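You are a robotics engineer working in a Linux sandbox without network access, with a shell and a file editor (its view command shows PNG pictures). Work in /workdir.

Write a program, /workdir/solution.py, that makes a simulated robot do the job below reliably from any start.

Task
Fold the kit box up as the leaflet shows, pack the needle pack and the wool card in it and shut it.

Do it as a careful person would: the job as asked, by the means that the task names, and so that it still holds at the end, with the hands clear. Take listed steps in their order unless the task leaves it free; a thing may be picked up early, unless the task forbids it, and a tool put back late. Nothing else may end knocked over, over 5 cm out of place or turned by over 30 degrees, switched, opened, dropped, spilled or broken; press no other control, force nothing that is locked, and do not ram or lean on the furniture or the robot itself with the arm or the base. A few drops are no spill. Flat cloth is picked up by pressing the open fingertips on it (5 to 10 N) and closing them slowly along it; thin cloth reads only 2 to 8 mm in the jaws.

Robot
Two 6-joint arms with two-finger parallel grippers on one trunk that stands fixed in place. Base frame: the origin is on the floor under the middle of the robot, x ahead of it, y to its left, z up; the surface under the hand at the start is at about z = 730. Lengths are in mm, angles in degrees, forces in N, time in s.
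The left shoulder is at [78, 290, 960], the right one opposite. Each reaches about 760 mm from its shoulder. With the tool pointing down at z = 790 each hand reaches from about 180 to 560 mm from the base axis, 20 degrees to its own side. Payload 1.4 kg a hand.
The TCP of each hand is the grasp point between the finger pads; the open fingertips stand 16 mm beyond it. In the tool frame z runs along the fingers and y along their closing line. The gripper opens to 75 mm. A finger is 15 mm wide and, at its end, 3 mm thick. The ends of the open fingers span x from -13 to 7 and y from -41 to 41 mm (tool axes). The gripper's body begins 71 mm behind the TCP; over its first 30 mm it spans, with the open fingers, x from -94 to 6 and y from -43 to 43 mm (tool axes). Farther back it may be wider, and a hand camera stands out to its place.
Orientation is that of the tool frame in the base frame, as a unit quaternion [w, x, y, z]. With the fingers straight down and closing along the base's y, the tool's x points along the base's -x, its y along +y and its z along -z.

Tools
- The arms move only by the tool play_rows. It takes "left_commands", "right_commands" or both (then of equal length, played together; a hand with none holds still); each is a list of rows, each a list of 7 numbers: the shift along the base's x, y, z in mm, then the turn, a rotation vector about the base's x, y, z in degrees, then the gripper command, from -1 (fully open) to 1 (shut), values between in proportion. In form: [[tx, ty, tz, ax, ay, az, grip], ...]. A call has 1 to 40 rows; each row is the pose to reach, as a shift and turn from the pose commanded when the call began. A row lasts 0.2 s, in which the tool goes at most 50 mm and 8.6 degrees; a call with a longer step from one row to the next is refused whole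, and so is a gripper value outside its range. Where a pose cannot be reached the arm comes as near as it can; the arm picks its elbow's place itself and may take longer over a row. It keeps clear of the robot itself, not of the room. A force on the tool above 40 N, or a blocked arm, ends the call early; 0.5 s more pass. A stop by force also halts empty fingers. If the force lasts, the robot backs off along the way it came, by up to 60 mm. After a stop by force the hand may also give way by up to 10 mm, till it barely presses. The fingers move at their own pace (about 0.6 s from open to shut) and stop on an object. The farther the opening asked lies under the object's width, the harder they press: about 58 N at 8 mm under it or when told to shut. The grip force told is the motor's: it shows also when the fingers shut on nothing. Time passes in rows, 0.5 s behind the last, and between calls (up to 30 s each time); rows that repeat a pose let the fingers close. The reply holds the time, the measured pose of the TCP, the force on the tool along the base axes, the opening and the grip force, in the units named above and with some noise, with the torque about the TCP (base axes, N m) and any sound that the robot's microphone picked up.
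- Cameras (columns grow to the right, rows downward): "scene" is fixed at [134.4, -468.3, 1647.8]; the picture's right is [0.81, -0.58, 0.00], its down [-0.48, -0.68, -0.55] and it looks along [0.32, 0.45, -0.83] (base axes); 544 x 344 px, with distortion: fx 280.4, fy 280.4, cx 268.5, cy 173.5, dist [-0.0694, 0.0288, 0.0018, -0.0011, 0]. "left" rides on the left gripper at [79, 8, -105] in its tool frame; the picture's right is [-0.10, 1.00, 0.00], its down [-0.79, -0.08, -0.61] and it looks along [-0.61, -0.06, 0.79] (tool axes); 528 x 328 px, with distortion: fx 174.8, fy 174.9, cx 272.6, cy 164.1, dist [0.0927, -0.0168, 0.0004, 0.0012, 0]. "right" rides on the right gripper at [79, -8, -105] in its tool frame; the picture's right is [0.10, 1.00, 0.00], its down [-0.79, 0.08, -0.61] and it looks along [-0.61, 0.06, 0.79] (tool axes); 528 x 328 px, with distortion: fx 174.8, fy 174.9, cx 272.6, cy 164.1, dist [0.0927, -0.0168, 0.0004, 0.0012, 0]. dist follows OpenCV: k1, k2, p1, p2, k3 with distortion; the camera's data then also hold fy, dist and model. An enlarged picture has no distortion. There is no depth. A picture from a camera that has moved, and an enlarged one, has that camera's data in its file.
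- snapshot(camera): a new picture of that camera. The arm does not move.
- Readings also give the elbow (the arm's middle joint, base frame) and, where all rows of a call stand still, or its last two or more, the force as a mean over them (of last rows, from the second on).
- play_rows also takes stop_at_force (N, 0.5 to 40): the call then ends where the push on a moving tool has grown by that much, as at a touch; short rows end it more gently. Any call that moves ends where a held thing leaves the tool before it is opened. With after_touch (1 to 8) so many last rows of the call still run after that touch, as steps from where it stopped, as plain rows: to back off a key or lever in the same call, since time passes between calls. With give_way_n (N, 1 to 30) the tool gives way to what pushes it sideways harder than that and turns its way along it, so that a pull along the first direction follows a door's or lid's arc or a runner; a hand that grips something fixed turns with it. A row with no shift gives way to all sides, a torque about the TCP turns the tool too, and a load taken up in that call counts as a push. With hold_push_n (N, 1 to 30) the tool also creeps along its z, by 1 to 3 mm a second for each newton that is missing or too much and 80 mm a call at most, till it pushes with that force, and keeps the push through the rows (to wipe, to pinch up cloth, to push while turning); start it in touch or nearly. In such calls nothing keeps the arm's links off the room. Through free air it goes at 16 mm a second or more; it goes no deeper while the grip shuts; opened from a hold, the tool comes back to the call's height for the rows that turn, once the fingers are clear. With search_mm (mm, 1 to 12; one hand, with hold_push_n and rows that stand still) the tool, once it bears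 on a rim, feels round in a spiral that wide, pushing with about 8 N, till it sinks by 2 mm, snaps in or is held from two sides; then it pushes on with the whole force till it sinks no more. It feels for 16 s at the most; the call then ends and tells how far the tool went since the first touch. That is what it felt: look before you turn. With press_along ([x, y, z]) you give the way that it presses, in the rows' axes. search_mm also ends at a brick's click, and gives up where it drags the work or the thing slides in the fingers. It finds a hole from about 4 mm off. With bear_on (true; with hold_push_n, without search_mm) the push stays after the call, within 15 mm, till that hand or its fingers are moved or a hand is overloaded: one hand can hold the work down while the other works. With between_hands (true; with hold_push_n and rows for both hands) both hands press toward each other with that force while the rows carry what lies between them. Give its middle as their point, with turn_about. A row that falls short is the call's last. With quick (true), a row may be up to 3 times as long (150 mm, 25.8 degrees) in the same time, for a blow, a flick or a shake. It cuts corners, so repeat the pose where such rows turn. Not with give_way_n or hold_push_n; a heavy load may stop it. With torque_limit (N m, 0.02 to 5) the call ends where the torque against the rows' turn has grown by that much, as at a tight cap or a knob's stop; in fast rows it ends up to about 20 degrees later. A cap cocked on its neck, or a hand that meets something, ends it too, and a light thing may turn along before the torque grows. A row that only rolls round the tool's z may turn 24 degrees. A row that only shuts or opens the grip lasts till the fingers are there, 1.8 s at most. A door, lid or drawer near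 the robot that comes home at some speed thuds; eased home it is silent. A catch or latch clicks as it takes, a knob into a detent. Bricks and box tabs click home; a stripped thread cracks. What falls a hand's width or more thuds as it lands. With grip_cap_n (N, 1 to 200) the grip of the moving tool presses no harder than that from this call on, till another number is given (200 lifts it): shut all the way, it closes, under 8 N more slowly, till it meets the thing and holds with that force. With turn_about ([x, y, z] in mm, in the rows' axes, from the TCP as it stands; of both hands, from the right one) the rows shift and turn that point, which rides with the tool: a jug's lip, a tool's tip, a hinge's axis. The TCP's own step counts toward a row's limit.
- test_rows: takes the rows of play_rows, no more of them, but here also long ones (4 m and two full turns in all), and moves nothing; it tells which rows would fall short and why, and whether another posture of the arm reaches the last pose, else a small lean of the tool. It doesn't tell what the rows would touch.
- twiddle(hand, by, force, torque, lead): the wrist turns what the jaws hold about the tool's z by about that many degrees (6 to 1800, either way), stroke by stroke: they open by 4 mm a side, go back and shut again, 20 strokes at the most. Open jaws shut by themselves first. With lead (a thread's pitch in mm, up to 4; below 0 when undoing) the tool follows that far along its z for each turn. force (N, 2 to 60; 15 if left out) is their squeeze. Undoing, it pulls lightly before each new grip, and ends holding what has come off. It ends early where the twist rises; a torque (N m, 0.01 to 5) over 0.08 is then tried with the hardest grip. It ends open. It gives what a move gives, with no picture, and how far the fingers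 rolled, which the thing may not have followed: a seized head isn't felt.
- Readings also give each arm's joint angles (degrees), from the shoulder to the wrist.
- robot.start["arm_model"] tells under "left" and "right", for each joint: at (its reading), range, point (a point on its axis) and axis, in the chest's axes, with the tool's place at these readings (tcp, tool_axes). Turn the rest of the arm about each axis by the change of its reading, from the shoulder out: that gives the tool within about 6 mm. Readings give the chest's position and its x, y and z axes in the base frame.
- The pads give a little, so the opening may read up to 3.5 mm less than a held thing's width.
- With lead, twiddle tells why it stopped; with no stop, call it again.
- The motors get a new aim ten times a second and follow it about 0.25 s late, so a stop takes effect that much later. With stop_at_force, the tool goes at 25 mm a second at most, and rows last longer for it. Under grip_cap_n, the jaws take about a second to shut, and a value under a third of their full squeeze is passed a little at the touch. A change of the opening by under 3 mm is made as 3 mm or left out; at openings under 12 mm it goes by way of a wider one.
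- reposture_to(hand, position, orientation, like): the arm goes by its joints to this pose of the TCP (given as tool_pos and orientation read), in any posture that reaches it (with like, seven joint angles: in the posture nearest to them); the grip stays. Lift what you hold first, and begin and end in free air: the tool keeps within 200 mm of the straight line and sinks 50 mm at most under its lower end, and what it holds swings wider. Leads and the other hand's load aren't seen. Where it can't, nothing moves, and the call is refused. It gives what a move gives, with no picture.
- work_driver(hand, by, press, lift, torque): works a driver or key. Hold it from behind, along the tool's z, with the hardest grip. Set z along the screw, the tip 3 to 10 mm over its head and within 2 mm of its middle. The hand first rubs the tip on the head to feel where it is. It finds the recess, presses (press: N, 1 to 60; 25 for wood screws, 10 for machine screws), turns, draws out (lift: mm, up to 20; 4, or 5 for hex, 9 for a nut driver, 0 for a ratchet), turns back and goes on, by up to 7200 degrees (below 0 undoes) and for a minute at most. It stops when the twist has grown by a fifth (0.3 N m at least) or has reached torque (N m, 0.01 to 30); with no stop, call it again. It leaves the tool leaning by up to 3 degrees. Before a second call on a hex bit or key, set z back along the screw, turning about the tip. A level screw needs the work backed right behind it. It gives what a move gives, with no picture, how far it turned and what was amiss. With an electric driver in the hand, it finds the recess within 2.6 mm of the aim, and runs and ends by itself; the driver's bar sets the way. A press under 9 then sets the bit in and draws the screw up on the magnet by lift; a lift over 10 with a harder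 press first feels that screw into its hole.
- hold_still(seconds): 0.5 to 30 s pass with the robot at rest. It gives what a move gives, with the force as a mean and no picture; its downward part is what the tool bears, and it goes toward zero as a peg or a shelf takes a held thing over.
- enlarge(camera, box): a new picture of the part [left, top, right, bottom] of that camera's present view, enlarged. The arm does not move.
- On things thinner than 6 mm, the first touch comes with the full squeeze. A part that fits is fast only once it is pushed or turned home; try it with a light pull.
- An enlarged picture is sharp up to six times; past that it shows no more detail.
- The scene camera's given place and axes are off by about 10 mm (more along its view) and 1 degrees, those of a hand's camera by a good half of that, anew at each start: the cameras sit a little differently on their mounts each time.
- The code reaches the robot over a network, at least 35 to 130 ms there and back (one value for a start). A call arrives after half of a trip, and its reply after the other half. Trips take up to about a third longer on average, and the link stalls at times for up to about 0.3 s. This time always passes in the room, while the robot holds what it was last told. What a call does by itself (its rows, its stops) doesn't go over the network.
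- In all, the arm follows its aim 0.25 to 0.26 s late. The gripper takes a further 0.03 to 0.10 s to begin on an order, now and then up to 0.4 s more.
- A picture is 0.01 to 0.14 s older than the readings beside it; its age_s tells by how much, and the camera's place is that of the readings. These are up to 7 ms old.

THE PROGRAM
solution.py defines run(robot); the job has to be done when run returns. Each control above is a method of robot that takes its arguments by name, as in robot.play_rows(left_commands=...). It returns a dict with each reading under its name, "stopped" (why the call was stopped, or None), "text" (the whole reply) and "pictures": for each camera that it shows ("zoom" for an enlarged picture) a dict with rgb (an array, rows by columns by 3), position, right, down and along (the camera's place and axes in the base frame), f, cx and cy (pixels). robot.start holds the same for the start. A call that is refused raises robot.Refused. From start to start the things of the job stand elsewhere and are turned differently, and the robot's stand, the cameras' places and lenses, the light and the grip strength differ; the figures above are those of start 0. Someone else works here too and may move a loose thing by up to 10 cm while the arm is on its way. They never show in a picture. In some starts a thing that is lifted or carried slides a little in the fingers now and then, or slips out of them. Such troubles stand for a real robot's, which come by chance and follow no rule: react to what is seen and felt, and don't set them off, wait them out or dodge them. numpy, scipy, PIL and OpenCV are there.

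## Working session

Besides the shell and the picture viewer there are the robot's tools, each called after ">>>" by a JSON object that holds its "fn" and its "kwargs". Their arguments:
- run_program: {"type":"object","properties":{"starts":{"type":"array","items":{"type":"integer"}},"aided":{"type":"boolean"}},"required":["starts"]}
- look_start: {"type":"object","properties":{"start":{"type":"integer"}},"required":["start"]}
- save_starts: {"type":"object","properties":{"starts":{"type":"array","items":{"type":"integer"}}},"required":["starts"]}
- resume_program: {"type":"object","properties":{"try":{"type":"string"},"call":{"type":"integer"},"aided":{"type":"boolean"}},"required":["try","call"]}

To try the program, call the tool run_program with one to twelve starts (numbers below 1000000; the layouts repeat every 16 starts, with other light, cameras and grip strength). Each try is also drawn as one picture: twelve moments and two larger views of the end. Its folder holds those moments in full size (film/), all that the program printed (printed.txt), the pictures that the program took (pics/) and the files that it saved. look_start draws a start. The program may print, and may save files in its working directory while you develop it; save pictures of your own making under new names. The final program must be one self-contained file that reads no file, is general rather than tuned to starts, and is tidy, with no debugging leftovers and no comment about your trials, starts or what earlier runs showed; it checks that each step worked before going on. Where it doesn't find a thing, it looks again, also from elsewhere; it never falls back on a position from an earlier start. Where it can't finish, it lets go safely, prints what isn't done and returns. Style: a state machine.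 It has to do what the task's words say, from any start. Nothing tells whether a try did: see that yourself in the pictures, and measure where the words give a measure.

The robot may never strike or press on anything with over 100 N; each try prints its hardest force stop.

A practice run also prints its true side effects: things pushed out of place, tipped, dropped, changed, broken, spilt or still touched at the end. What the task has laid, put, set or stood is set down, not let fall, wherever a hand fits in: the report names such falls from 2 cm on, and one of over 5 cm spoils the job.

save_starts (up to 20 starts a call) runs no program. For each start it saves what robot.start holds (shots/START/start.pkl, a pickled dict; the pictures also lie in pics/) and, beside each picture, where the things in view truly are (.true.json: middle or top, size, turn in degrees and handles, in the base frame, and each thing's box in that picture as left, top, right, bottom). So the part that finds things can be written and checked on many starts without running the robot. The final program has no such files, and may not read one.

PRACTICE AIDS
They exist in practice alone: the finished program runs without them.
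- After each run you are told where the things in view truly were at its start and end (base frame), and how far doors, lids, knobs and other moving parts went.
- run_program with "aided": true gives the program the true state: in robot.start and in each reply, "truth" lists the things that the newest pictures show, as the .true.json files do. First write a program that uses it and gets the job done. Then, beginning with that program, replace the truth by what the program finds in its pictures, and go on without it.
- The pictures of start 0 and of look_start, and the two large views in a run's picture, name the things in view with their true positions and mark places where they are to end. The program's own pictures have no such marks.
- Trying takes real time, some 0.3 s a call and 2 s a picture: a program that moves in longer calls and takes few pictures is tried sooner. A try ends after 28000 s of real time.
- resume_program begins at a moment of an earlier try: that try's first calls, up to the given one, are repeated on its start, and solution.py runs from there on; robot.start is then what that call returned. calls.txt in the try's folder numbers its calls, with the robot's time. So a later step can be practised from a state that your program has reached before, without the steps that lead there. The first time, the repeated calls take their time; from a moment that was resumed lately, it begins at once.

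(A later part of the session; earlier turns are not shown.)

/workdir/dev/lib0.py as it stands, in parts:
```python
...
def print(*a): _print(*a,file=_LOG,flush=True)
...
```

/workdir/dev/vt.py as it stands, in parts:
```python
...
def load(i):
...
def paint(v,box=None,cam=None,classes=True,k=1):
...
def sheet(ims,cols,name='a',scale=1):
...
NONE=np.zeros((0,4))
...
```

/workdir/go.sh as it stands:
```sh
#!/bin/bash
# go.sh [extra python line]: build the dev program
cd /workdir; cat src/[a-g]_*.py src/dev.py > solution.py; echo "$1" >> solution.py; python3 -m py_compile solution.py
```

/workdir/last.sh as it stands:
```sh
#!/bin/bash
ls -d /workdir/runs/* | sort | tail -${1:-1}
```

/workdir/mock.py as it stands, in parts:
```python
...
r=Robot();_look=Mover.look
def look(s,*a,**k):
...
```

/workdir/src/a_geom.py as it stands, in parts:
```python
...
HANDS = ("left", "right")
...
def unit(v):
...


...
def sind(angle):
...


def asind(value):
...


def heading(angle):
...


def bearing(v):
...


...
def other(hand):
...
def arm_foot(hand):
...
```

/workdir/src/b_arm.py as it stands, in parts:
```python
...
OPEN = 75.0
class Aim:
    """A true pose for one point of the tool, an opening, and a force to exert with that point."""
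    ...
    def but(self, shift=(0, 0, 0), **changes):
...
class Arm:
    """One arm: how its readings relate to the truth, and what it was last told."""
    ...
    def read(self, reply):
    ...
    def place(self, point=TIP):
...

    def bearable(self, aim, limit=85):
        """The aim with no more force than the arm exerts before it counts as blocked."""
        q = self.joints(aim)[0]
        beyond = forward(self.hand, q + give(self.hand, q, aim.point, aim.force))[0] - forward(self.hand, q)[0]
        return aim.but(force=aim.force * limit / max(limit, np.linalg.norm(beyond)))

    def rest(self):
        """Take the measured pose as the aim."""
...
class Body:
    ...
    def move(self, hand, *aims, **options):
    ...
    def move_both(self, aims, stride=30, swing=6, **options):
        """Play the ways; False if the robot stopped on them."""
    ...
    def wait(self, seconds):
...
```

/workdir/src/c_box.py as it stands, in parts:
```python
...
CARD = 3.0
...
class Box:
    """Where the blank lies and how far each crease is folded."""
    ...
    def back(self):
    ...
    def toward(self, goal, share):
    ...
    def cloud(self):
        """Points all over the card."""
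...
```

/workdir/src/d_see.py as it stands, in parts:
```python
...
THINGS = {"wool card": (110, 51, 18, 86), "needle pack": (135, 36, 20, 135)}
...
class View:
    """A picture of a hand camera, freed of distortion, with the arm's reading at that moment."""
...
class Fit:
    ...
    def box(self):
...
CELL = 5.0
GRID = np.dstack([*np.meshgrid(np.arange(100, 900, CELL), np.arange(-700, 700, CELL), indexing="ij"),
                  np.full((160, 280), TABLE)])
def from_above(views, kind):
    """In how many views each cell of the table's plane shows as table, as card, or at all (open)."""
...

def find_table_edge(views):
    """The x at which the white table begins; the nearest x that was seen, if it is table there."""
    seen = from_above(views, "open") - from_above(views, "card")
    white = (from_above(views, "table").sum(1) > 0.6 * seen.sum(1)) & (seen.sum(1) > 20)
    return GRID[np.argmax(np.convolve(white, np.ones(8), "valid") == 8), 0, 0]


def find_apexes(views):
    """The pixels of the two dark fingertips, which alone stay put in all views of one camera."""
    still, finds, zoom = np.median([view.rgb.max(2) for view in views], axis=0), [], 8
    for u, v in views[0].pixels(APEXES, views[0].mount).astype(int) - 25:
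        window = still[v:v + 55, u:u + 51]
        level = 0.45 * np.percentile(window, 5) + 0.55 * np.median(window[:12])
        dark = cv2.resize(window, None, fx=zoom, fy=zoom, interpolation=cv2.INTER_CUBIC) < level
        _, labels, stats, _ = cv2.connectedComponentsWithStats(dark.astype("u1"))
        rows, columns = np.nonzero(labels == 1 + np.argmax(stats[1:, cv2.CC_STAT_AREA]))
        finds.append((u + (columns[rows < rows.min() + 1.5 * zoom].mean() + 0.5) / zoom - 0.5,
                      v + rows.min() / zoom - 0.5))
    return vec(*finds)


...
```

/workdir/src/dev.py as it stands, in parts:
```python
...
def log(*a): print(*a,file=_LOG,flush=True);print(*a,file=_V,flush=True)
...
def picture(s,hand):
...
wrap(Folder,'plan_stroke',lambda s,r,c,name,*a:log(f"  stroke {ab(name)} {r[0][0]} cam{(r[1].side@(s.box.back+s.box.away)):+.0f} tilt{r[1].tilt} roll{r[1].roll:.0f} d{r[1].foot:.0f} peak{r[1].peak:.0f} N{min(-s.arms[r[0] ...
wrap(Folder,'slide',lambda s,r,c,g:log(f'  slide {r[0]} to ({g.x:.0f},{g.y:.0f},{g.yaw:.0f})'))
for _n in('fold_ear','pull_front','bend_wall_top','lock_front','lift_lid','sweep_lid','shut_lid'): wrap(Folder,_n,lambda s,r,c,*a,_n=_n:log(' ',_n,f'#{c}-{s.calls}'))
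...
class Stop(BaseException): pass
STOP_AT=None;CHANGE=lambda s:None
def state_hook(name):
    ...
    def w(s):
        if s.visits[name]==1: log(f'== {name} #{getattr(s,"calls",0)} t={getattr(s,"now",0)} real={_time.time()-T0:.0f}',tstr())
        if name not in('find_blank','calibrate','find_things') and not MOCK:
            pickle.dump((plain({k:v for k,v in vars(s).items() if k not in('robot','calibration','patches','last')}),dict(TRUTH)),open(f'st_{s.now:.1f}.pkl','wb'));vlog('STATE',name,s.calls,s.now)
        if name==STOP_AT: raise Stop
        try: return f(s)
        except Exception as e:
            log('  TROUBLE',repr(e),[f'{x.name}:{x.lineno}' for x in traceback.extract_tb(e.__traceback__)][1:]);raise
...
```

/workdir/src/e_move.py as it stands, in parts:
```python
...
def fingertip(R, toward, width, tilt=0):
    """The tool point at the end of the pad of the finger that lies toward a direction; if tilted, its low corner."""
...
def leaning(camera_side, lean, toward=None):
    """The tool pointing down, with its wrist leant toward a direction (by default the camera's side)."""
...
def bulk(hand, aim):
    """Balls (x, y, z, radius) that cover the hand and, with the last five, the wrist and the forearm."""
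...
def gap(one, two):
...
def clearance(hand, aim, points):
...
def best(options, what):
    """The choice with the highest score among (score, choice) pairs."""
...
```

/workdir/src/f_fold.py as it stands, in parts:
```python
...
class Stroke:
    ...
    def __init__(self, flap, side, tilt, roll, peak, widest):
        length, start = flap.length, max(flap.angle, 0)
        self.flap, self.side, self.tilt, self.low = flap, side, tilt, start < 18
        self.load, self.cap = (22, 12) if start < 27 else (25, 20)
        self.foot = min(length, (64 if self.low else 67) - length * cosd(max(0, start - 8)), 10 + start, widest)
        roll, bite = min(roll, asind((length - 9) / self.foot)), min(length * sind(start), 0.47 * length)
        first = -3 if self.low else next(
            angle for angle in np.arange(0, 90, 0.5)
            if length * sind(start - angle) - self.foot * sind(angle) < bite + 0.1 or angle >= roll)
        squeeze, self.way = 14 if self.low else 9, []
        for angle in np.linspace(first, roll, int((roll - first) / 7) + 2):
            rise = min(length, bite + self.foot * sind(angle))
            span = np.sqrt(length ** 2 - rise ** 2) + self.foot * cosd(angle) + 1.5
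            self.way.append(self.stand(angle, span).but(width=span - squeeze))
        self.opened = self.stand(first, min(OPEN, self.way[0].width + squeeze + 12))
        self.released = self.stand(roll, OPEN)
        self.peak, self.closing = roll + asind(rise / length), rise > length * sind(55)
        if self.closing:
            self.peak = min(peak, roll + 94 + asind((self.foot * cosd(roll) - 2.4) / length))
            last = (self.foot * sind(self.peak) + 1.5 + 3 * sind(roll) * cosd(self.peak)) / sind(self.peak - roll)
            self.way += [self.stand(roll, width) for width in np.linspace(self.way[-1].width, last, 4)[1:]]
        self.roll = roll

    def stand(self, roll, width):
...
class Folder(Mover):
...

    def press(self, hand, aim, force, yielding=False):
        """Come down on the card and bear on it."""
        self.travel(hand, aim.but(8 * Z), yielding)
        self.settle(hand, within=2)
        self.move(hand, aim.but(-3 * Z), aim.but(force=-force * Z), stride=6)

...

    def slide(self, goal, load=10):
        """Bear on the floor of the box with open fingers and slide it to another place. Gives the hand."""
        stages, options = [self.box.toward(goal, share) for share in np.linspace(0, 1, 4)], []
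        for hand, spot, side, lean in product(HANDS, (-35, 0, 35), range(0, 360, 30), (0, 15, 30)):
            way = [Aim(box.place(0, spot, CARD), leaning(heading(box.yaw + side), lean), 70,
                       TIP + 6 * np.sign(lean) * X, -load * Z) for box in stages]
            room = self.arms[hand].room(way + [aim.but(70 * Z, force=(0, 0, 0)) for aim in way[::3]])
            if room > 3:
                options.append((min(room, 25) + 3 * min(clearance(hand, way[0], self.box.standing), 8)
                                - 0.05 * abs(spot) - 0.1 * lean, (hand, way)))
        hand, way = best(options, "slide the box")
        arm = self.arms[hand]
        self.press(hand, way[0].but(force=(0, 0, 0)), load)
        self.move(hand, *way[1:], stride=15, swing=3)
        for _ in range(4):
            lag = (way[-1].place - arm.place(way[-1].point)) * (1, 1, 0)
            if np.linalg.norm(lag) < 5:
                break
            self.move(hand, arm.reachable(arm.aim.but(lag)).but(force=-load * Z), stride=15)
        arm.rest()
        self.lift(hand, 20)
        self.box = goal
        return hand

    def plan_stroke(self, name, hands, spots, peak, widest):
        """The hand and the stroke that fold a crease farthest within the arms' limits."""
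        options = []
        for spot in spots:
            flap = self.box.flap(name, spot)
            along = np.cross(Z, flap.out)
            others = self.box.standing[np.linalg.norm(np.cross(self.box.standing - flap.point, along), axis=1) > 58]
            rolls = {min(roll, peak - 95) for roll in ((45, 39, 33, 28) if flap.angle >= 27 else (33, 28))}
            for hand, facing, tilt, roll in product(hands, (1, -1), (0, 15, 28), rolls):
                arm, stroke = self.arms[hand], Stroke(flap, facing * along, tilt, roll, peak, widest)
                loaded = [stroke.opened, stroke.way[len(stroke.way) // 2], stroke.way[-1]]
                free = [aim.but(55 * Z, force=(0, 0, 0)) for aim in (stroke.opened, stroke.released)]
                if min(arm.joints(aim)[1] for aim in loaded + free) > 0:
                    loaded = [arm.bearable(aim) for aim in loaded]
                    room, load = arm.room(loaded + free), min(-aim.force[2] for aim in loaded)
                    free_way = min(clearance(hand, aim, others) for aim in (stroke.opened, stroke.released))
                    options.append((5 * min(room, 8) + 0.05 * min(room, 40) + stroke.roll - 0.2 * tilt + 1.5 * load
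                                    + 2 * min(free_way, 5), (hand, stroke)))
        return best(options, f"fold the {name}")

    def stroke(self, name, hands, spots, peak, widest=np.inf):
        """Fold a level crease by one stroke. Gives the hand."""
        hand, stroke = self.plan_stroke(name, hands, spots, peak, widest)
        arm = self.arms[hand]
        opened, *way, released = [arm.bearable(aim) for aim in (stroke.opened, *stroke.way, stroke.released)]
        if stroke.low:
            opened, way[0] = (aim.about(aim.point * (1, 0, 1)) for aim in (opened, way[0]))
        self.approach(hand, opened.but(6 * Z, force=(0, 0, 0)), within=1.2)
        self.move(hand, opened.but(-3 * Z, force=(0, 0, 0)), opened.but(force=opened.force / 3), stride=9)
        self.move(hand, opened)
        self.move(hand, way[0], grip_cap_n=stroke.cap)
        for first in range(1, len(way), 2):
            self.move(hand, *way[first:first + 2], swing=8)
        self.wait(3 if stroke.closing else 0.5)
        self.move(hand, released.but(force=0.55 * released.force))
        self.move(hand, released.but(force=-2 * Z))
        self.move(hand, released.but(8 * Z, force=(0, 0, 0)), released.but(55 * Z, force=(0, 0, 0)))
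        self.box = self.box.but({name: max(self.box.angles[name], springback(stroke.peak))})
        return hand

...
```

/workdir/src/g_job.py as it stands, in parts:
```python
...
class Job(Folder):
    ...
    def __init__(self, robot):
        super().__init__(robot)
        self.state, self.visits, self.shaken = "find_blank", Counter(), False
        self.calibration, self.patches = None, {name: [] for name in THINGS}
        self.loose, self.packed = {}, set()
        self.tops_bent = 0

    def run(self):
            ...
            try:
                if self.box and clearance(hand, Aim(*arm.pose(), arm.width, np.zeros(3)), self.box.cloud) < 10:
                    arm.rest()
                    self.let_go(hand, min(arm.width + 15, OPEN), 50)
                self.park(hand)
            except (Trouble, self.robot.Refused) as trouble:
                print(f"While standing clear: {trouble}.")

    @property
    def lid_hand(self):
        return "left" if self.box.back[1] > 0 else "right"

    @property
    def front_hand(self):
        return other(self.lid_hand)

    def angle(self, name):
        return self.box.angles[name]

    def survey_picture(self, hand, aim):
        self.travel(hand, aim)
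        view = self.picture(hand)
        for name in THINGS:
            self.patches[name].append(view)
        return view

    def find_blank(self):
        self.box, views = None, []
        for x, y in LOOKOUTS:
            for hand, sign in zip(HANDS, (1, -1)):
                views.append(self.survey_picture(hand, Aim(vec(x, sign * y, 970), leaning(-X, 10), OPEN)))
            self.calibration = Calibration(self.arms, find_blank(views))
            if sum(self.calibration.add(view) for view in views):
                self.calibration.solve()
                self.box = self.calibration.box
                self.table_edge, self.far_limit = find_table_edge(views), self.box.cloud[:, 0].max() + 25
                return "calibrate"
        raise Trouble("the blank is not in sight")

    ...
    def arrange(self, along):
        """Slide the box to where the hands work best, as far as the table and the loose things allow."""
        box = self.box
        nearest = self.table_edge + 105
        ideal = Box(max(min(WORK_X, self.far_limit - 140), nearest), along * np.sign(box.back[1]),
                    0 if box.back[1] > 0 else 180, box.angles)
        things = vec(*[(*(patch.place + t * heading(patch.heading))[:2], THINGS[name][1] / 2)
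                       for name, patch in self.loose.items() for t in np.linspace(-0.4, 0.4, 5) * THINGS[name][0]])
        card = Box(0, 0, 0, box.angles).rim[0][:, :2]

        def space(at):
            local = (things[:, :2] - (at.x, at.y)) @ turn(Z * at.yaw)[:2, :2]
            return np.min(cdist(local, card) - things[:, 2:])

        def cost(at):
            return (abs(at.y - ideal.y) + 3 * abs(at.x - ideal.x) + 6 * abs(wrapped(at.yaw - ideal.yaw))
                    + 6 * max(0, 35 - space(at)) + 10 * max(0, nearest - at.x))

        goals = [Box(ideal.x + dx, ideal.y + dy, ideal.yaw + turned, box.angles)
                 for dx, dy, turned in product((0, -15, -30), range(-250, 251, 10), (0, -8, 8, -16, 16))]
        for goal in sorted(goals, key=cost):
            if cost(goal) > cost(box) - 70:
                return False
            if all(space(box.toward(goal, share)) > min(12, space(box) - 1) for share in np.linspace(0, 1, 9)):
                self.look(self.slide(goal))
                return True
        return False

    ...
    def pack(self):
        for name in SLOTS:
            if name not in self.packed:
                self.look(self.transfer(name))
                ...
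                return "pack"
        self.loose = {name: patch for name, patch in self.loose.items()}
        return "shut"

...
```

View /workdir/v/a.png

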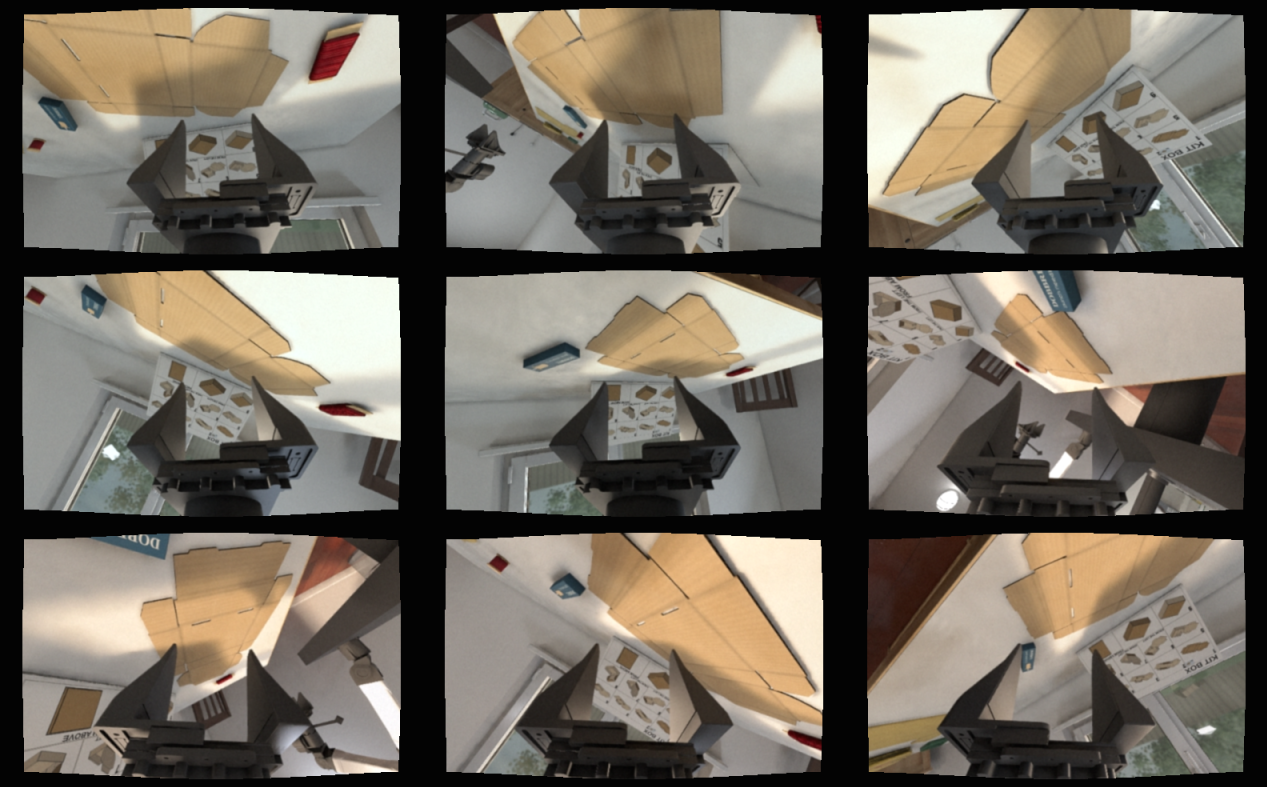

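View /workdir/v/b.png

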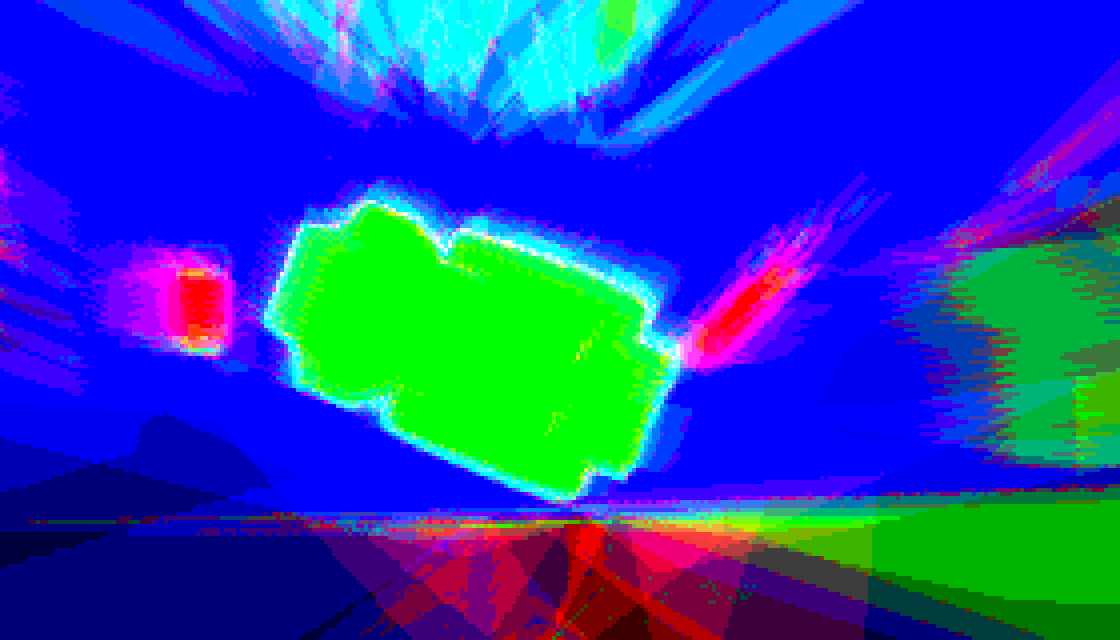

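```bash
cd /workdir; python3 - <<'E'
import re
p='src/d_see.py';s=open(p).read()
a=s.index('def find_table_edge');b=s.index('def find_apexes')
s=s[:a]+'''def find_table_edge(views, box):
    """The x at which the white table begins. Where that does not show, the flat blank's nearest x."""
    xs, nearest = GRID[:, 0, 0], box.cloud[:, 0].min()
    blank = cv2.convexHull(((box.cloud[:, 1::-1] - GRID[0, 0, 1::-1]) / CELL).astype("i4"))
    bare = (abs(GRID[..., 1]) < 300) & (cv2.fillConvexPoly(np.zeros(GRID.shape[:2], "u1"), blank, 1) == 0)
    white, seen = ((from_above(views, kind) * bare).sum(1) for kind in ("table", "open"))
    step, x = max((white[i:i + 5].sum() / (seen[i:i + 5].sum() + 50)
                   - (white[i - 5:i].sum() + 50) / (seen[i - 5:i].sum() + 50), xs[i])
                  for i in range(5, len(xs)) if xs[i] < nearest + 15 or i == 5)
    return min(x, nearest) if step > 0.15 else nearest


'''+s[b:]
open(p,'w').write(s)
p='src/g_job.py';s=open(p).read()
s=s.replace("self.table_edge, self.far_limit = find_table_edge(views), self.box.cloud[:, 0].max() + 25\n                return \"calibrate\"","self.measure_table(views)\n                return \"calibrate\"")
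s=s.replace("self.table_edge, self.far_limit = find_table_edge(views), self.box.cloud[:, 0].max() + 25\n        return \"find_things\"","self.measure_table(views)\n        return \"find_things\"")
s=s.replace('''    def find_blank(self):
''','''    def measure_table(self, views):
        self.table_edge, self.far_limit = find_table_edge(views, self.box), self.box.cloud[:, 0].max() + 25

    def find_blank(self):
''')
open(p,'w').write(s)
E
cat > t13.py <<'E'
exec(open('dev/vt.py').read())
fs=sorted(glob.glob('runs/065_start15/p*.pkl'));vs=[]
for f in fs:
    d=pickle.load(open(f,'rb'));a=Arm.__new__(Arm);vars(a).update(d['arms'][d['hand']]);vs.append(View(a,d['pic'],d['other']))
B=Box(438,53.5,-22)
print(find_table_edge(vs[2:20],B),find_table_edge(vs[:2],B),B.cloud[:,0].min())
EDGE={9:160,1:190,2:200,4:190,5:190,6:200,11:205,7:255,12:245,13:230,15:255,0:300,3:300,10:310,8:330,14:295}
ims=[]
for i in range(16):
    s,T=load(i);V=[View(Arm(h,s),s['pictures'][h],NONE) for h in HANDS];k=T['kit box'];B=Box(*k['centre'][:2],k['yaw'])
    print(i,EDGE[i],find_table_edge(V,B),round(B.cloud[:,0].min()),round(B.cloud[:,0].max()))
    ims.append(paint(V[0],classes=False))
sheet(ims,4,'a',0.6)
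E
python3 t13.py
```

```text
260.0 269.8506058792889 269.8506058792889
0 300 300.0 376 659
1 190 166.80706856284456 167 581
2 200 209.78926026641585 210 565
3 300 251.20005880811453 251 685
4 190 210.0 213 581
5 190 190.0 255 553
6 200 195.0 234 517
7 255 240.0 296 579
8 330 330.0 364 667
9 160 123.67055403313469 124 547
10 310 305.0 308 633
11 205 200.0 217 581
12 245 250.0 256 581
13 230 288.54025141749094 289 592
14 295 279.6702348367236 280 676
15 255 250.0 274 655
```

View /workdir/v/a.png

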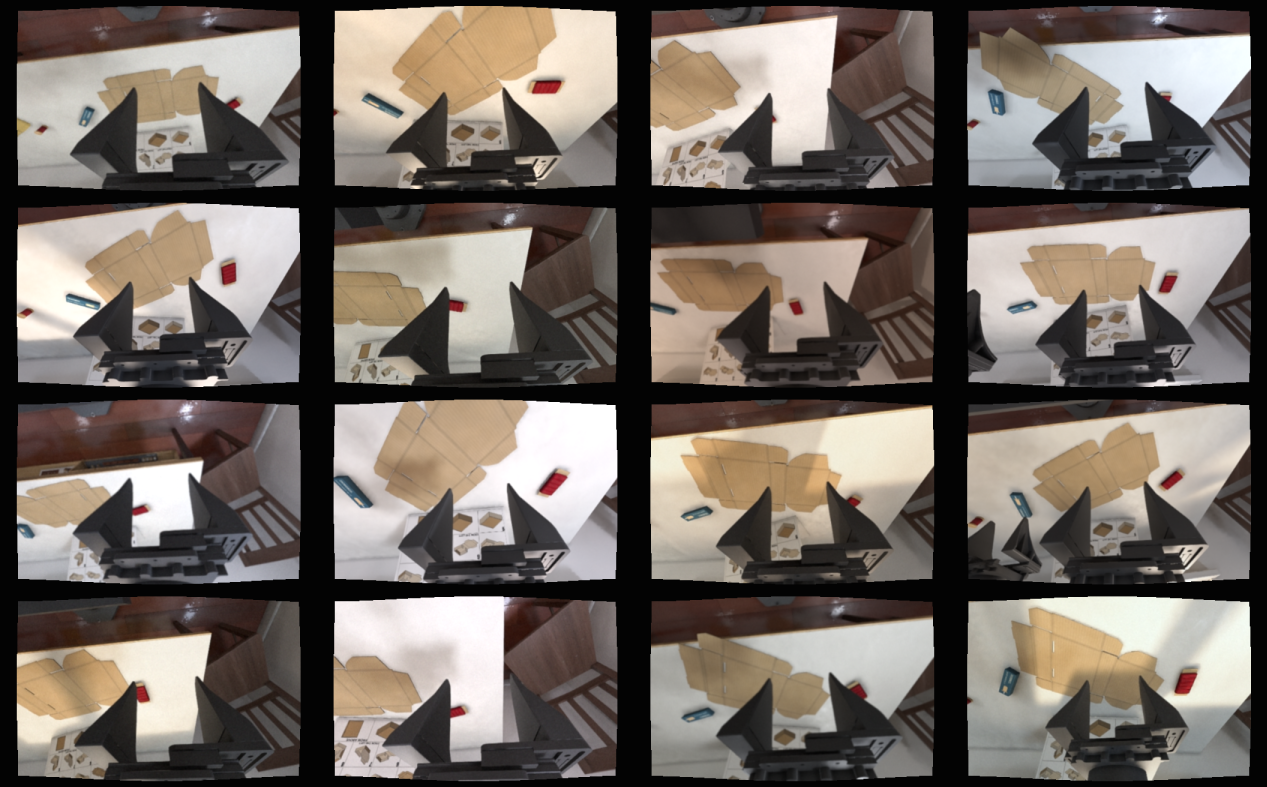

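```bash
cd /workdir; python3 - <<'E'
p='src/d_see.py';s=open(p).read()
a=s.index('def find_table_edge');b=s.index('def find_apexes')
s=s[:a]+'''def find_table_edge(views, box):
    """The x at which the white table begins. Where that does not show, as far as the flat blank reaches."""
    blank = cv2.convexHull(((box.cloud[:, 1::-1] - GRID[0, 0, 1::-1]) / CELL).astype("i4"))
    bare = (abs(GRID[..., 1]) < 320) & (cv2.fillConvexPoly(np.zeros(GRID.shape[:2], "u1"), blank, 1) == 0)
    white, seen = (np.convolve((from_above(views, kind) * bare).sum(1), np.ones(5), "valid")
                   for kind in ("table", "open"))
    xs = GRID[5:-4, 0, 0]
    step = (white[5:] / (seen[5:] + 50) - (white[:-5] + 50) / (seen[:-5] + 50)) * (xs < box.x - 80)
    return xs[step.argmax()] if step.max() > 0.25 else box.cloud[:, 0].min()


'''+s[b:]
open(p,'w').write(s)
E
python3 t13.py; sed -i 's/def bearable(self, aim, limit=85)/def bearable(self, aim, limit=140)/' src/b_arm.py; python3 t12.py
```

```text
260.0 275.0 269.8506058792889
0 300 300.0 376 659
1 190 195.0 167 581
2 200 215.0 210 565
3 300 295.0 251 685
4 190 210.0 213 581
5 190 190.0 255 553
6 200 195.0 234 517
7 255 240.0 296 579
8 330 330.0 364 667
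9 160 123.67055403313469 124 547
10 310 305.0 308 633
11 205 200.0 217 581
12 245 250.0 256 581
13 230 288.54025141749094 289 592
14 295 295.0 280 676
15 255 250.0 274 655
left side 43.0 [324.  40.]
  l 1       -         |  -25/ -10/25,25 |  -13/ -13/25,25 |    7/   7/25,25
  l -1   -6/  -6/25,25 |  -10/  -9/25,25 |       -         |       -        
  r 1  -17/ -17/25,25 |  -24/ -18/25,25 |       -         |       -        
  r -1       -         |       -         |       -         |   -6/  -6/25,25
left side 0.0 [324.  40.]
  l 1   -5/  -5/22,22 |    8/   8/22,22 |   23/  23/22,22 |   36/  31/22,22
  l -1  -11/ -11/22,22 |  -16/ -16/22,22 |  -22/ -22/22,22 |       -        
  r 1  -22/ -22/22,22 |  -25/ -25/22,22 |       -         |       -        
  r -1       -         |  -13/ -13/22,22 |   15/  15/22,22 |   36/  32/22,22
right side 0.0 [496.  40.]
  l 1       -         |       -         |    1/   1/22,18 |   27/  27/22,16
  l -1    5/   5/22,16 |    1/   1/22,17 |  -17/ -17/22,19 |       -        
  r 1   -3/  -2/22,15 |       -         |       -         |       -        
  r -1       -         |       -         |       -         |   -7/  -7/22,15
right side 45.0 [496.  40.]
  l 1    4/   4/25,22 |   34/  34/25,20 |   55/  52/25,17 |   45/  44/23,15
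  l -1    4/   4/22,14 |   -0/  -0/25,15 |  -11/  -5/25,17 |       -        
  r 1   -4/  -4/19,13 |   -8/  -7/22,14 |  -21/ -13/25,17 |       -        
  r -1       -         |  -18/ -18/25,19 |   24/  24/23,16 |   55/  50/20,14
right lid wing 34.0 [438. 163.]
  l 1   40/  40/25,25 |   41/  36/25,25 |   31/  16/25,21 |   24/   5/25,18
  l -1    9/   9/25,18 |    2/   2/25,19 |  -10/  -7/25,22 |       -        
right lid wing 0.0 [481. 161.]
  l 1   20/  20/22,22 |   30/  30/22,22 |   38/  38/22,19 |   42/  39/22,18
  l -1   19/  19/22,19 |   15/  15/22,19 |    7/   7/22,20 |   -3/  -0/22,22
left lid wing 34.0 [328. 113.]
  l 1  -12/ -12/25,25 |   -2/  -2/25,25 |    8/   8/25,25 |   16/  16/25,25
  l -1    5/   3/25,25 |    0/  -0/25,25 |   -7/  -7/25,25 |  -17/ -15/25,25
  r 1  -25/ -25/20,25 |       -         |       -         |       -        
  r -1       -         |       -         |       -         |       -        
```

```bash
cd /workdir; nproc; python3 - <<'E'
p='src/f_fold.py';s=open(p).read()
s=s.replace("self.load, self.cap = (22, 12) if start < 27 else (25, 20)","self.load, self.cap = (23, 15) if self.low else (23, 13)")
s=s.replace('''        self.peak, self.closing = roll + asind(rise / length), rise > length * sind(55)
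        if self.closing:
''','''        self.clear = self.stand(min(roll, 25), OPEN).but(55 * Z, force=(0, 0, 0))
        self.peak, self.closing = roll + asind(rise / length), []
        if rise > length * sind(55):
''')
s=s.replace("self.way += [self.stand(roll, width) for width in np.linspace(self.way[-1].width, last, 4)[1:]]","self.closing = [self.stand(roll, width) for width in np.linspace(self.way[-1].width, last, 3)[1:]]")
s=s.replace('''                loaded = [stroke.opened, stroke.way[len(stroke.way) // 2], stroke.way[-1]]
                free = [aim.but(55 * Z, force=(0, 0, 0)) for aim in (stroke.opened, stroke.released)]
''','''                loaded = [stroke.opened, stroke.way[len(stroke.way) // 2], stroke.way[-1], stroke.released]
                free = [stroke.opened.but(55 * Z, force=(0, 0, 0)), stroke.clear]
''')
s=s.replace('''options.append((5 * min(room, 8) + 0.05 * min(room, 40) + stroke.roll - 0.2 * tilt + 1.5 * load
                                    + 2 * min(free_way, 5), (hand, stroke)))''','''options.append((8 * min(room, 4) + 0.1 * min(room, 20) + stroke.roll + 0.5 * stroke.peak
                                    - 0.2 * tilt + 2 * load + 2 * min(free_way, 5), (hand, stroke)))''')
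s=s.replace('''        self.wait(3 if stroke.closing else 0.5)
''','''        for aim in stroke.closing:
            self.move(hand, arm.bearable(aim), grip_cap_n=20)
        self.wait(3 if stroke.closing else 0.5)
''')
s=s.replace("released.but(55 * Z, force=(0, 0, 0)))\n        self.box = self.box.but({name: max","stroke.clear)\n        self.box = self.box.but({name: max")
open(p,'w').write(s)
E
./go.sh; time python3 mock.py 15; cat /tmp/mk15/log.txt
```

```text
2
While folding the ears in: the box does not show as it should.
The box is folded, packed and shut.
mock ok 744 calls
== find_blank #0 t=0 real=0 
== calibrate #4 t=4.6 real=1 
  calib 20 [1.  1.2 1.6 1.1 1.  0.9 0.9 1.8 0.6 0.5 0.3 1.4 0.7 1.5 0.9 1.2 1.  1.1 1.1 1.6]
  edge 260.0 far 680 find_things [443.   50.2 -23. ] 
== find_things #49 t=91.69999999999999 real=7 
  found wool card [514.8 436. ] 179 None calls 3
  found needle pack [ 490.2 -220.4] 135 None calls 3
  see l (443,50,-23)  q1.00/174/1
== sides #59 t=114.19999999999999 real=8 
  slide l to (410,60,0)
  see l (409,59,-0)  q1.00/149/1
  stroke rs l cam-1 tilt0 roll33 d10 peak39 N17 room6
  see l (409,59,-0)  rs=17 q1.00/330/2
  stroke rs l cam+1 tilt15 roll33 d14 peak59 N19 room27
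  see l (409,58,-0)  rs=29 q1.00/335/2
  stroke rs l cam+1 tilt0 roll45 d19 peak93 N20 room18
  see l (409,58,-0)  rs=50 q1.00/289/2
  stroke rs l cam+1 tilt0 roll45 d29 peak158 N20 room51
  see l (409,58,-0)  rs=91 q1.00/337/2
  stroke ls l cam+1 tilt0 roll33 d10 peak39 N23 room14
  see l (409,58,-0)  ls=17 q1.00/343/2
  stroke ls l cam+1 tilt0 roll33 d14 peak59 N23 room13
  see l (409,57,-0)  ls=29 q1.00/304/2
  stroke ls l cam+1 tilt28 roll45 d19 peak93 N23 room12
  see l (408,57,-0)  ls=52 q0.95/446/2
  stroke ls l cam+1 tilt28 roll45 d30 peak158 N23 room9
  see l (408,57,-0)  ls=91 q1.00/300/2
== ears #240 t=334.1999999999997 real=17 
  fold_ear #248-258
  fold_ear #258-272
  see l (408,57,-0)  rbe=90 lbe=89 rs=91 ls=91 q1.00/699/5
  fold_ear #300-314
  fold_ear #314-328
  TROUBLE Trouble('the box does not show as it should') ['ears:1648', 'fold_ears:1641', 'look:61', 'w:1825', 'look:1060']
  see l (408,58,-0)  lfe=89 rfe=90 lbe=89 rbe=90 q0.99/661/4
== front_wall #358 t=557.5999999999996 real=25 
  stroke iw r cam-1 tilt15 roll28 d8 peak33 N23 room34
  see r (408,58,-0)  iw=13 q1.00/450/2
  stroke iw r cam-1 tilt15 roll28 d8 peak45 N23 room34
  see r (408,59,-0)  iw=21 q1.00/453/2
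  pull_front #398-425
  see r (409,58,-0)  fw=49 iw=26 q1.00/557/2
== wall_top #430 t=647.7000000000008 real=27 
  bend_wall_top #430-457
  see r (409,58,-0)  fw=42 iw=15 wt=42 q1.00/477/2
== inner_wall #464 t=697.6000000000015 real=28 
  lock_front #464-498
  see r (409,59,-0)  fw=90 q0.93/376/2
  see r (409,59,-0)  fw=90 rs=91 ls=91 rbe=90 lbe=89 q0.97/388/2
== lid_creases #532 t=781.4000000000028 real=30 
  slide l to (410,-50,0)
  see l (411,-51,0)  q0.98/169/1
  stroke rlw l cam+1 tilt0 roll33 d10 peak40 N22 room27
  see l (410,-52,0)  rlw=17 q1.00/274/2
  stroke rlw l cam+1 tilt0 roll33 d21 peak67 N22 room29
  see l (410,-52,0)  rlw=34 q0.94/349/2
  stroke rlw l cam+1 tilt0 roll45 d28 peak162 N20 room42
  see l (410,-52,0)  rlw=93 q1.00/253/2
  stroke llw l cam+1 tilt0 roll33 d10 peak40 N23 room18
  see l (410,-52,0)  llw=18 q1.00/483/2
  stroke llw l cam+1 tilt0 roll33 d21 peak67 N23 room16
  see l (410,-52,-0)  llw=35 q0.98/441/2
  stroke llw l cam+1 tilt28 roll45 d28 peak163 N23 room6
  see l (410,-52,-0)  llw=93 q0.99/296/2
  stroke lf l cam-1 tilt0 roll33 d10 peak40 N23 room33
  see l (410,-52,-0)  lf=17 q0.99/429/2
  stroke lf l cam-1 tilt0 roll33 d23 peak69 N23 room31
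  see l (409,-52,-0)  lf=36 q0.99/550/2
  stroke lf l cam-1 tilt0 roll33 d30 peak128 N23 room30
  see l (409,-52,-0)  lf=72 q0.97/527/2
== back_wall #728 t=1020.0000000000051 real=39 
    !! arms gap -16 back_wall/lift_lid 1377
  lift_lid #728-749
  see l (409,-52,-0)  bw=12 l=0 q1.00/459/2
  sweep_lid #756-775
  see l (409,-52,-0)  bw=42 l=-0 q1.00/421/2
== pack #782 t=1115.8000000000068 real=41 
  found wool card [515.5 433.8] 179 None calls 3
  transfer wool card left [ 1.7 -0.  -9.8]
    !! left hits box -6 transfer/approach/travel 986
  see l (409,-51,-0)  q1.00/168/1
  inside wool card True None
  found needle pack [ 490.2 -220.3] 135 None calls 2
  transfer needle pack right [ 1.2 -1.2 -9.8]
  see r (409,-50,0)  q0.99/175/1
  inside needle pack True None
== shut #838 t=1196.8000000000084 real=43 
  shut_lid #838-865
  see r (409,-49,0)  bw=89 l=91 q1.00/473/2
END None #873 t=1243.8000000000093 real=44 
real	0m44.049s
user	0m42.671s
sys	0m1.480s
```

```bash
cd /workdir; ./go.sh "STOP_AT='front_wall'"
```

```text
(no output)
```

>>> {"fn": "run_program", "kwargs": {"starts": [15], "aided": true}}

```text
start 15: the program ran to its end; ended at 752 s after 321 calls; force stops 0; side effects: none; picture: runs/066_start15/film.png
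truly, at the start (base frame, mm): kit box middle [443.0, 50.0, 731.0], turned -23.0 degrees; needle pack middle [490.0, -221.0, 740.0], turned -45.0 degrees; kit box inside top [443.0, 52.0, 733.0], turned -23.0 degrees; wool card middle [515.0, 435.0, 739.0], turned -1.0 degrees; kit box left back ear middle [379.0, 187.0, 731.0], turned to 0.0 degrees (shut 90.0, open 0.0); kit box left lid wing middle [427.0, 276.0, 731.0], turned to 0.0 degrees (shut 90.0, open 0.0); kit box back wall middle [482.0, 144.0, 731.0], turned to -0.0 degrees (shut 90.0, open 0.0); kit box left side middle [339.0, 93.0, 731.0], turned to -0.0 degrees (shut 90.0, open 0.0); kit box lid middle [520.0, 234.0, 731.0], turned to 0.0 degrees (shut 90.0, open 0.0); kit box left front ear middle [300.0, -1.0, 731.0], turned to -0.0 degrees (shut 90.0, open 0.0); kit box inner wall middle [381.0, -97.0, 731.0], turned to -0.0 degrees (shut 90.0, open 0.0); kit box wall top middle [392.0, -71.0, 731.0], turned to -0.0 degrees (shut 90.0, open 0.0); kit box front wall middle [403.0, -44.0, 731.0], turned to -0.0 degrees (shut 90.0, open 0.0); kit box lid flap middle [556.0, 319.0, 731.0], turned to 0.0 degrees (shut 90.0, open 0.0); kit box right back ear middle [585.0, 100.0, 731.0], turned to 0.0 degrees (shut 90.0, open 0.0); kit box right lid wing middle [615.0, 197.0, 731.0], turned to 0.0 degrees (shut 90.0, open 0.0)
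truly, at the end (base frame, mm): kit box middle [419.0, 69.0, 731.0], turned -23.0 degrees; needle pack middle [490.0, -221.0, 740.0], turned -45.0 degrees; kit box inside top [419.0, 70.0, 733.0], turned -23.0 degrees; wool card middle [515.0, 435.0, 739.0], turned -1.0 degrees; kit box left lid wing middle [403.0, 295.0, 732.0], turned to 0.0 degrees (shut 90.0, open 0.0); kit box left back ear middle [354.0, 206.0, 732.0], turned to 0.1 degrees (shut 90.0, open 0.0); kit box lid flap middle [531.0, 338.0, 731.0], turned to 0.0 degrees (shut 90.0, open 0.0); thread reel middle [577.0, -490.0, 751.0], turned -90.0 degrees; kit box lid middle [495.0, 253.0, 732.0], turned to -0.0 degrees (shut 90.0, open 0.0); yellow t-shirt middle [465.0, -760.0, 732.0], its own corners (two of the hem, then the upper outer ends) [[283.0, -895.0, 732.0], [283.0, -626.0, 735.0], [553.0, -551.0, 733.0], [553.0, -969.0, 733.0]], the middle of its top edge [626.0, -760.0, 732.0], 100% lying open; kit box back wall middle [458.0, 163.0, 732.0], turned to 0.0 degrees (shut 90.0, open 0.0); kit box left side middle [315.0, 112.0, 732.0], turned to 0.1 degrees (shut 90.0, open 0.0)
truly, parts that move: kit box left back ear turns from 90 (shut) to 0 (open) degrees: 0 at the start, 0 to 0.1 on the way, 0.1 at the end; kit box left lid wing turns from 90 (shut) to 0 (open) degrees: 0 at the start, 0 to 0 on the way, 0 at the end; kit box back wall turns from 90 (shut) to 0 (open) degrees: -0 at the start, -0 to 0.1 on the way, 0 at the end; kit box left side turns from 90 (shut) to 0 (open) degrees: -0 at the start, -0 to 0.1 on the way, 0.1 at the end; kit box lid turns from 90 (shut) to 0 (open) degrees: 0 at the start, -0.1 to 0 on the way, -0 at the end; kit box left front ear turns from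 90 (shut) to 0 (open) degrees: -0 at the start, -0 to 0.1 on the way, 0 at the end; kit box inner wall turns from 90 (shut) to 0 (open) degrees: -0 at the start, -0 to -0 on the way, -0 at the end; kit box wall top turns from 90 (shut) to 0 (open) degrees: -0 at the start, -0 to -0 on the way, 0 at the end
Not done: folding the sides up, folding the ears in, folding the front wall up, folding the wall top over, locking the inner wall, folding the wings and the flap of the lid, folding the back wall up, packing the box, shutting the lid
```

```bash
cd /workdir; cat $(./last.sh)/log.txt
```

```text
== find_blank #0 t=0 real=0 [443, 50] -23.0 t0 
== calibrate #4 t=5.0 real=3 [443, 50] -23.0 t0 
  calib 20 [2.7 2.3 1.3 1.8 3.1 0.9 1.8 2.  1.4 1.8 2.1 2.  1.8 3.  2.3 2.3 1.2 1.7 1.8 2.9]
  edge 250.0 far 672 find_things [438.1  53.7 -22. ] [443, 50] -23.0 t0 
== find_things #49 t=102.1 real=48 [443, 50] -23.0 t0 
  found wool card [505.2 441.6] 180 [-9.8  6.6  0.9] calls 6
  found needle pack [ 488.7 -217.7] 136 [-1.3  3.3  1.1] calls 2
  see l (437,53,-22) err[-6.1  2.6  1.2] q1.00/173/1
== sides #61 t=133.0 real=60 [443, 50] -23.0 t0 
  slide l to (410,60,0)
  see l (412,50,-22) err[-6.6  2.5  0.8] q1.00/146/1
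  slide l to (410,60,0)
  see l (412,54,-22) err[-5.8  2.4  1. ] q1.00/146/1
  slide l to (410,60,0)
  see l (412,57,-22) err[-6.4  2.3  1.3] q1.00/149/1
  slide l to (410,60,0)
  see l (414,64,-22) err[-6.1  2.4  1.4] q1.00/146/1
  slide l to (410,60,0)
  see l (414,64,-22) err[-5.9  1.4  1.3] q1.00/146/1
  slide l to (410,60,0)
  see l (414,65,-22) err[-6.   1.7  1.4] q1.00/148/1
  slide l to (410,60,0)
  see l (414,65,-22) err[-6.   1.6  1.4] q1.00/147/1
  slide l to (410,60,0)
  see l (414,65,-22) err[-6.   1.6  1.4] q1.00/146/1
  slide l to (410,60,0)
  see l (414,65,-22) err[-6.3  2.3  0.4] q1.00/148/1
  slide l to (410,60,0)
  see l (414,66,-22) err[-6.1  1.8  0.4] q1.00/148/1
  slide l to (410,60,0)
  see l (414,66,-22) err[-5.9  2.2  0.4] q1.00/148/1
  slide l to (410,60,0)
  see l (414,66,-22) err[-6.   2.5  0.4] q1.00/147/1
  slide l to (410,60,0)
  see l (414,66,-22) err[-6.   2.3  0.5] q1.00/147/1
  slide l to (410,60,0)
  see l (414,66,-22) err[-5.9  2.4  0.5] q1.00/146/1
  slide l to (410,60,0)
  see l (414,66,-22) err[-5.9  2.2  0.4] q1.00/146/1
  slide l to (410,60,0)
  see l (414,66,-22) err[-6.2  2.3  0.4] q1.00/148/1
  slide l to (410,60,0)
  see l (412,70,-22) err[-6.8  2.3  1.3] q1.00/148/1
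  slide l to (410,60,0)
  see l (412,70,-22) err[-6.7  1.   1.3] q1.00/148/1
  slide l to (410,60,0)
  see l (412,70,-22) err[-7.   1.   1.2] q1.00/148/1
  slide l to (410,60,0)
  see l (412,70,-22) err[-6.6  1.2  1.3] q1.00/146/1
  slide l to (410,60,0)
  see l (412,70,-22) err[-6.6  1.4  1.3] q1.00/148/1
  slide l to (410,60,0)
  see l (412,71,-22) err[-6.7  1.5  1.3] q1.00/149/1
  slide l to (410,60,0)
  see l (412,70,-22) err[-6.8  1.3  1.3] q1.00/149/1
  slide l to (410,60,0)
  see l (412,70,-22) err[-6.7  1.3  1.3] q1.00/150/1
END sides #321 t=751.5 real=311 [419, 69] -23.0 t0  ([515.0, 435.0, 739.0], -1.0) ([490.0, -221.0, 740.0], -45.0)
```

```bash
cd /workdir; grep -n -A14 "STATE sides 61" runs/066_start15/calls_log.txt | cut -c1-170; sed -n 58,66p runs/066_start15/calls.txt | cut -c1-150
```

```text
45:STATE sides 61 133.0
46-   #62 press/travel:986 l[-0.2  0.2 49.3] m[ 0.2 -0.2 -1.7] w70.0 | [443, 50] -23.0 t0 
47-   #63 press/travel:986 l[ 0.2  0.9 13.4] m[-0.2 -0.9 -2.4] w70.0 | [443, 50] -23.0 t0 
48-   #64 press/settle:372 l[-2.   1.   9.7] m[ 2.  -1.   1.3] w70.0 | [443, 50] -23.0 t0 
49-   #65 press/settle:372 l[ 1.8 -1.2 11.4] m[-1.8  1.2 -0.4] w70.0 | [443, 50] -23.0 t0 
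50-   #66 press/settle:372 l[-2.2  0.3  9.4] m[ 2.2 -0.3  1.6] w70.0 | [443, 50] -23.0 t0 
51-   #67 press/settle:372 l[-2.3  0.2  9. ] m[ 2.3 -0.2  2. ] w70.0 | [443, 50] -23.0 t0 
52-   #68 slide/press:1159 l[-1.2 -2.6  0.6] m[1.2 2.6 2.4] w70.0 | [443, 50] -23.0 t0 
53-   #69 arrange/slide:1193 l[-11.6   0.4   2.5] m[-16.1  -3.5   0.5] w69.6 | [435, 48] -23.0 t0 
54-   #70 arrange/slide:1198 l[-22.4  -3.1   3. ] m[-21.4  -3.4  -0. ] w69.6 | [424, 48] -23.0 t0 
55-   #71 arrange/slide:1198 l[-27.6  -5.1   3.1] m[-21.5  -1.3  -0.1] w69.6 | [419, 47] -23.0 t0 
56-   #72 slide/lift:1002 l[-34.2  -2.5  36.3] m[ 5.4 -2.4  2.7] w70.0 | [419, 47] -23.0 t0 
57-  slide l to (410,60,0)
58-   #73 look/travel:986 l[-29.6  28.8  69.5] m[ 0.4 -1.1  2.1] w74.9 | [419, 47] -23.0 t0 
59-   #74 look/travel:986 l[-33.4  39.5  95.1] m[ 0.4 -1.1  0.6] w74.9 | [419, 47] -23.0 t0 
58 126.6 s play_rows
59 131.4 s play_rows
60 133.0 s play_rows
61 133.0 s snapshot
62 138.3 s play_rows
63 139.5 s play_rows
64 140.3 s play_rows
65 141.1 s play_rows
66 141.9 s play_rows
```

```bash
cd /workdir; python3 - <<'E'
p='src/f_fold.py';s=open(p).read()
a=s.index('    def slide(');b=s.index('    def plan_stroke')
s=s[:a]+'''    def slide(self, goal, load=7):
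        """Bear on the card with both hands, and slide it to another place."""
        stages, ways = [self.box.toward(goal, share) for share in np.linspace(0, 1, 5)], {}
        front = (-30, 0, 25) if self.box.angles["front wall"] > 10 else (-130, -90, -50, -10)
        for hand, spots in ((self.front_hand, front), (self.lid_hand, (230, 195, 160))):
            options = []
            for spot, across, side, lean in product(spots, (0, -35), range(-90, 91, 30), (0, 15, 30)):
                places = [box.place(across, spot, CARD) for box in stages]
                R = leaning(heading(bearing(arm_foot(hand) - places[2]) + side), lean)
                way = [Aim(place, R, 0, fingertip(R, X, 0, lean)) for place in places]
                room = self.arms[hand].room([aim.but(lift * Z) for aim in way[::2] for lift in (-20, 60)])
                if room > 3:
                    free = min(clearance(hand, aim, box.standing) for aim, box in zip(way[::2], stages[::2]))
                    apart = [gap(bulk(hand, a), bulk(other(hand), b)) for a, b in zip(way, ways.get(other(hand), ()))]
                    options.append((min(room, 25) + 3 * min(free, 8) + min([50, *apart]) + 0.1 * abs(spot - 80)
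                                    + 0.2 * across - 0.05 * abs(side) - 0.1 * lean, way))
            ways[hand] = best(options, "slide the box")
        for hand, way in ways.items():
            self.press(hand, way[0], load)
        drag = {hand: load * (0.3 * unit(way[-1].place - way[0].place + 1e-3 * X) - Z) for hand, way in ways.items()}
        self.move_both({hand: [way[-1].but(force=drag[hand])] for hand, way in ways.items()}, stride=12)
        for _ in range(4):
            lags = {hand: (way[-1].place - self.arms[hand].place(way[-1].point)) * (1, 1, 0)
                    for hand, way in ways.items()}
            if max(map(np.linalg.norm, lags.values())) < 5:
                break
            self.move_both({hand: [self.arms[hand].aim.but(lag)] for hand, lag in lags.items()}, stride=12)
        for arm in self.arms.values():
            arm.rest()
        self.move_both({hand: [arm.aim, arm.aim.but(20 * Z)] for hand, arm in self.arms.items()})
        self.box = goal

'''+s[b:]
s=s.replace('''    def press(self, hand, aim, force, yielding=False):''','''    @property
    def lid_hand(self):
        return "left" if self.box.back[1] > 0 else "right"

    @property
    def front_hand(self):
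        return other(self.lid_hand)

    def press(self, hand, aim, force, yielding=False):''')
open(p,'w').write(s)
p='src/g_job.py';s=open(p).read()
s=s.replace('''    @property
    def lid_hand(self):
        return "left" if self.box.back[1] > 0 else "right"

    @property
    def front_hand(self):
        return other(self.lid_hand)

''','')
s=s.replace("self.look(self.slide(goal))","self.slide(goal)\n                self.look(self.lid_hand)")
s=s.replace("        self.loose = {name: patch for name, patch in self.loose.items()}\n","").replace("        self.tops_bent = 0\n","")
s=s.replace("self.patches","self.survey").replace('''        self.calibration, self.survey = None, {name: [] for name in THINGS}''','''        self.calibration, self.survey = None, []''')
s=s.replace('''        view = self.picture(hand)
        for name in THINGS:
            self.survey[name].append(view)
        return view
''','''        self.survey.append(self.picture(hand))
        return self.survey[-1]
''')
s=s.replace('''        for name, views in self.survey.items():
            patches = [patch for view in views for patch''','''        for name in THINGS:
            patches = [patch for view in self.survey for patch''')
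s=s.replace("        self.survey = {name: [] for name in THINGS}\n","")
open(p,'w').write(s)
p='src/dev.py';s=open(p).read()
s=s.replace("log(f'  slide {r[0]} to","log(f'  slide to").replace("'patches'","'survey'")
s=s.replace("        if name==STOP_AT: raise Stop\n","        if name==STOP_AT or s.visits[name]>MAXV.get(name,99): raise Stop\n").replace("STOP_AT=None;","STOP_AT=None;MAXV={};")
open(p,'w').write(s)
E
./go.sh "STOP_AT='ears'"; python3 mock.py 15; tail -n +9 /tmp/mk15/log.txt | head -5;  ./go.sh "STOP_AT='front_wall';MAXV={'sides':14,'ears':5}"
```

```text
mock ok 201 calls
== sides #59 t=114.19999999999999 real=8 
  slide to (410,60,0)
  see l (411,60,0)  q1.00/149/1
  stroke rs l cam-1 tilt0 roll33 d10 peak39 N17 room6
  see l (410,60,0)  rs=17 q1.00/332/2
```

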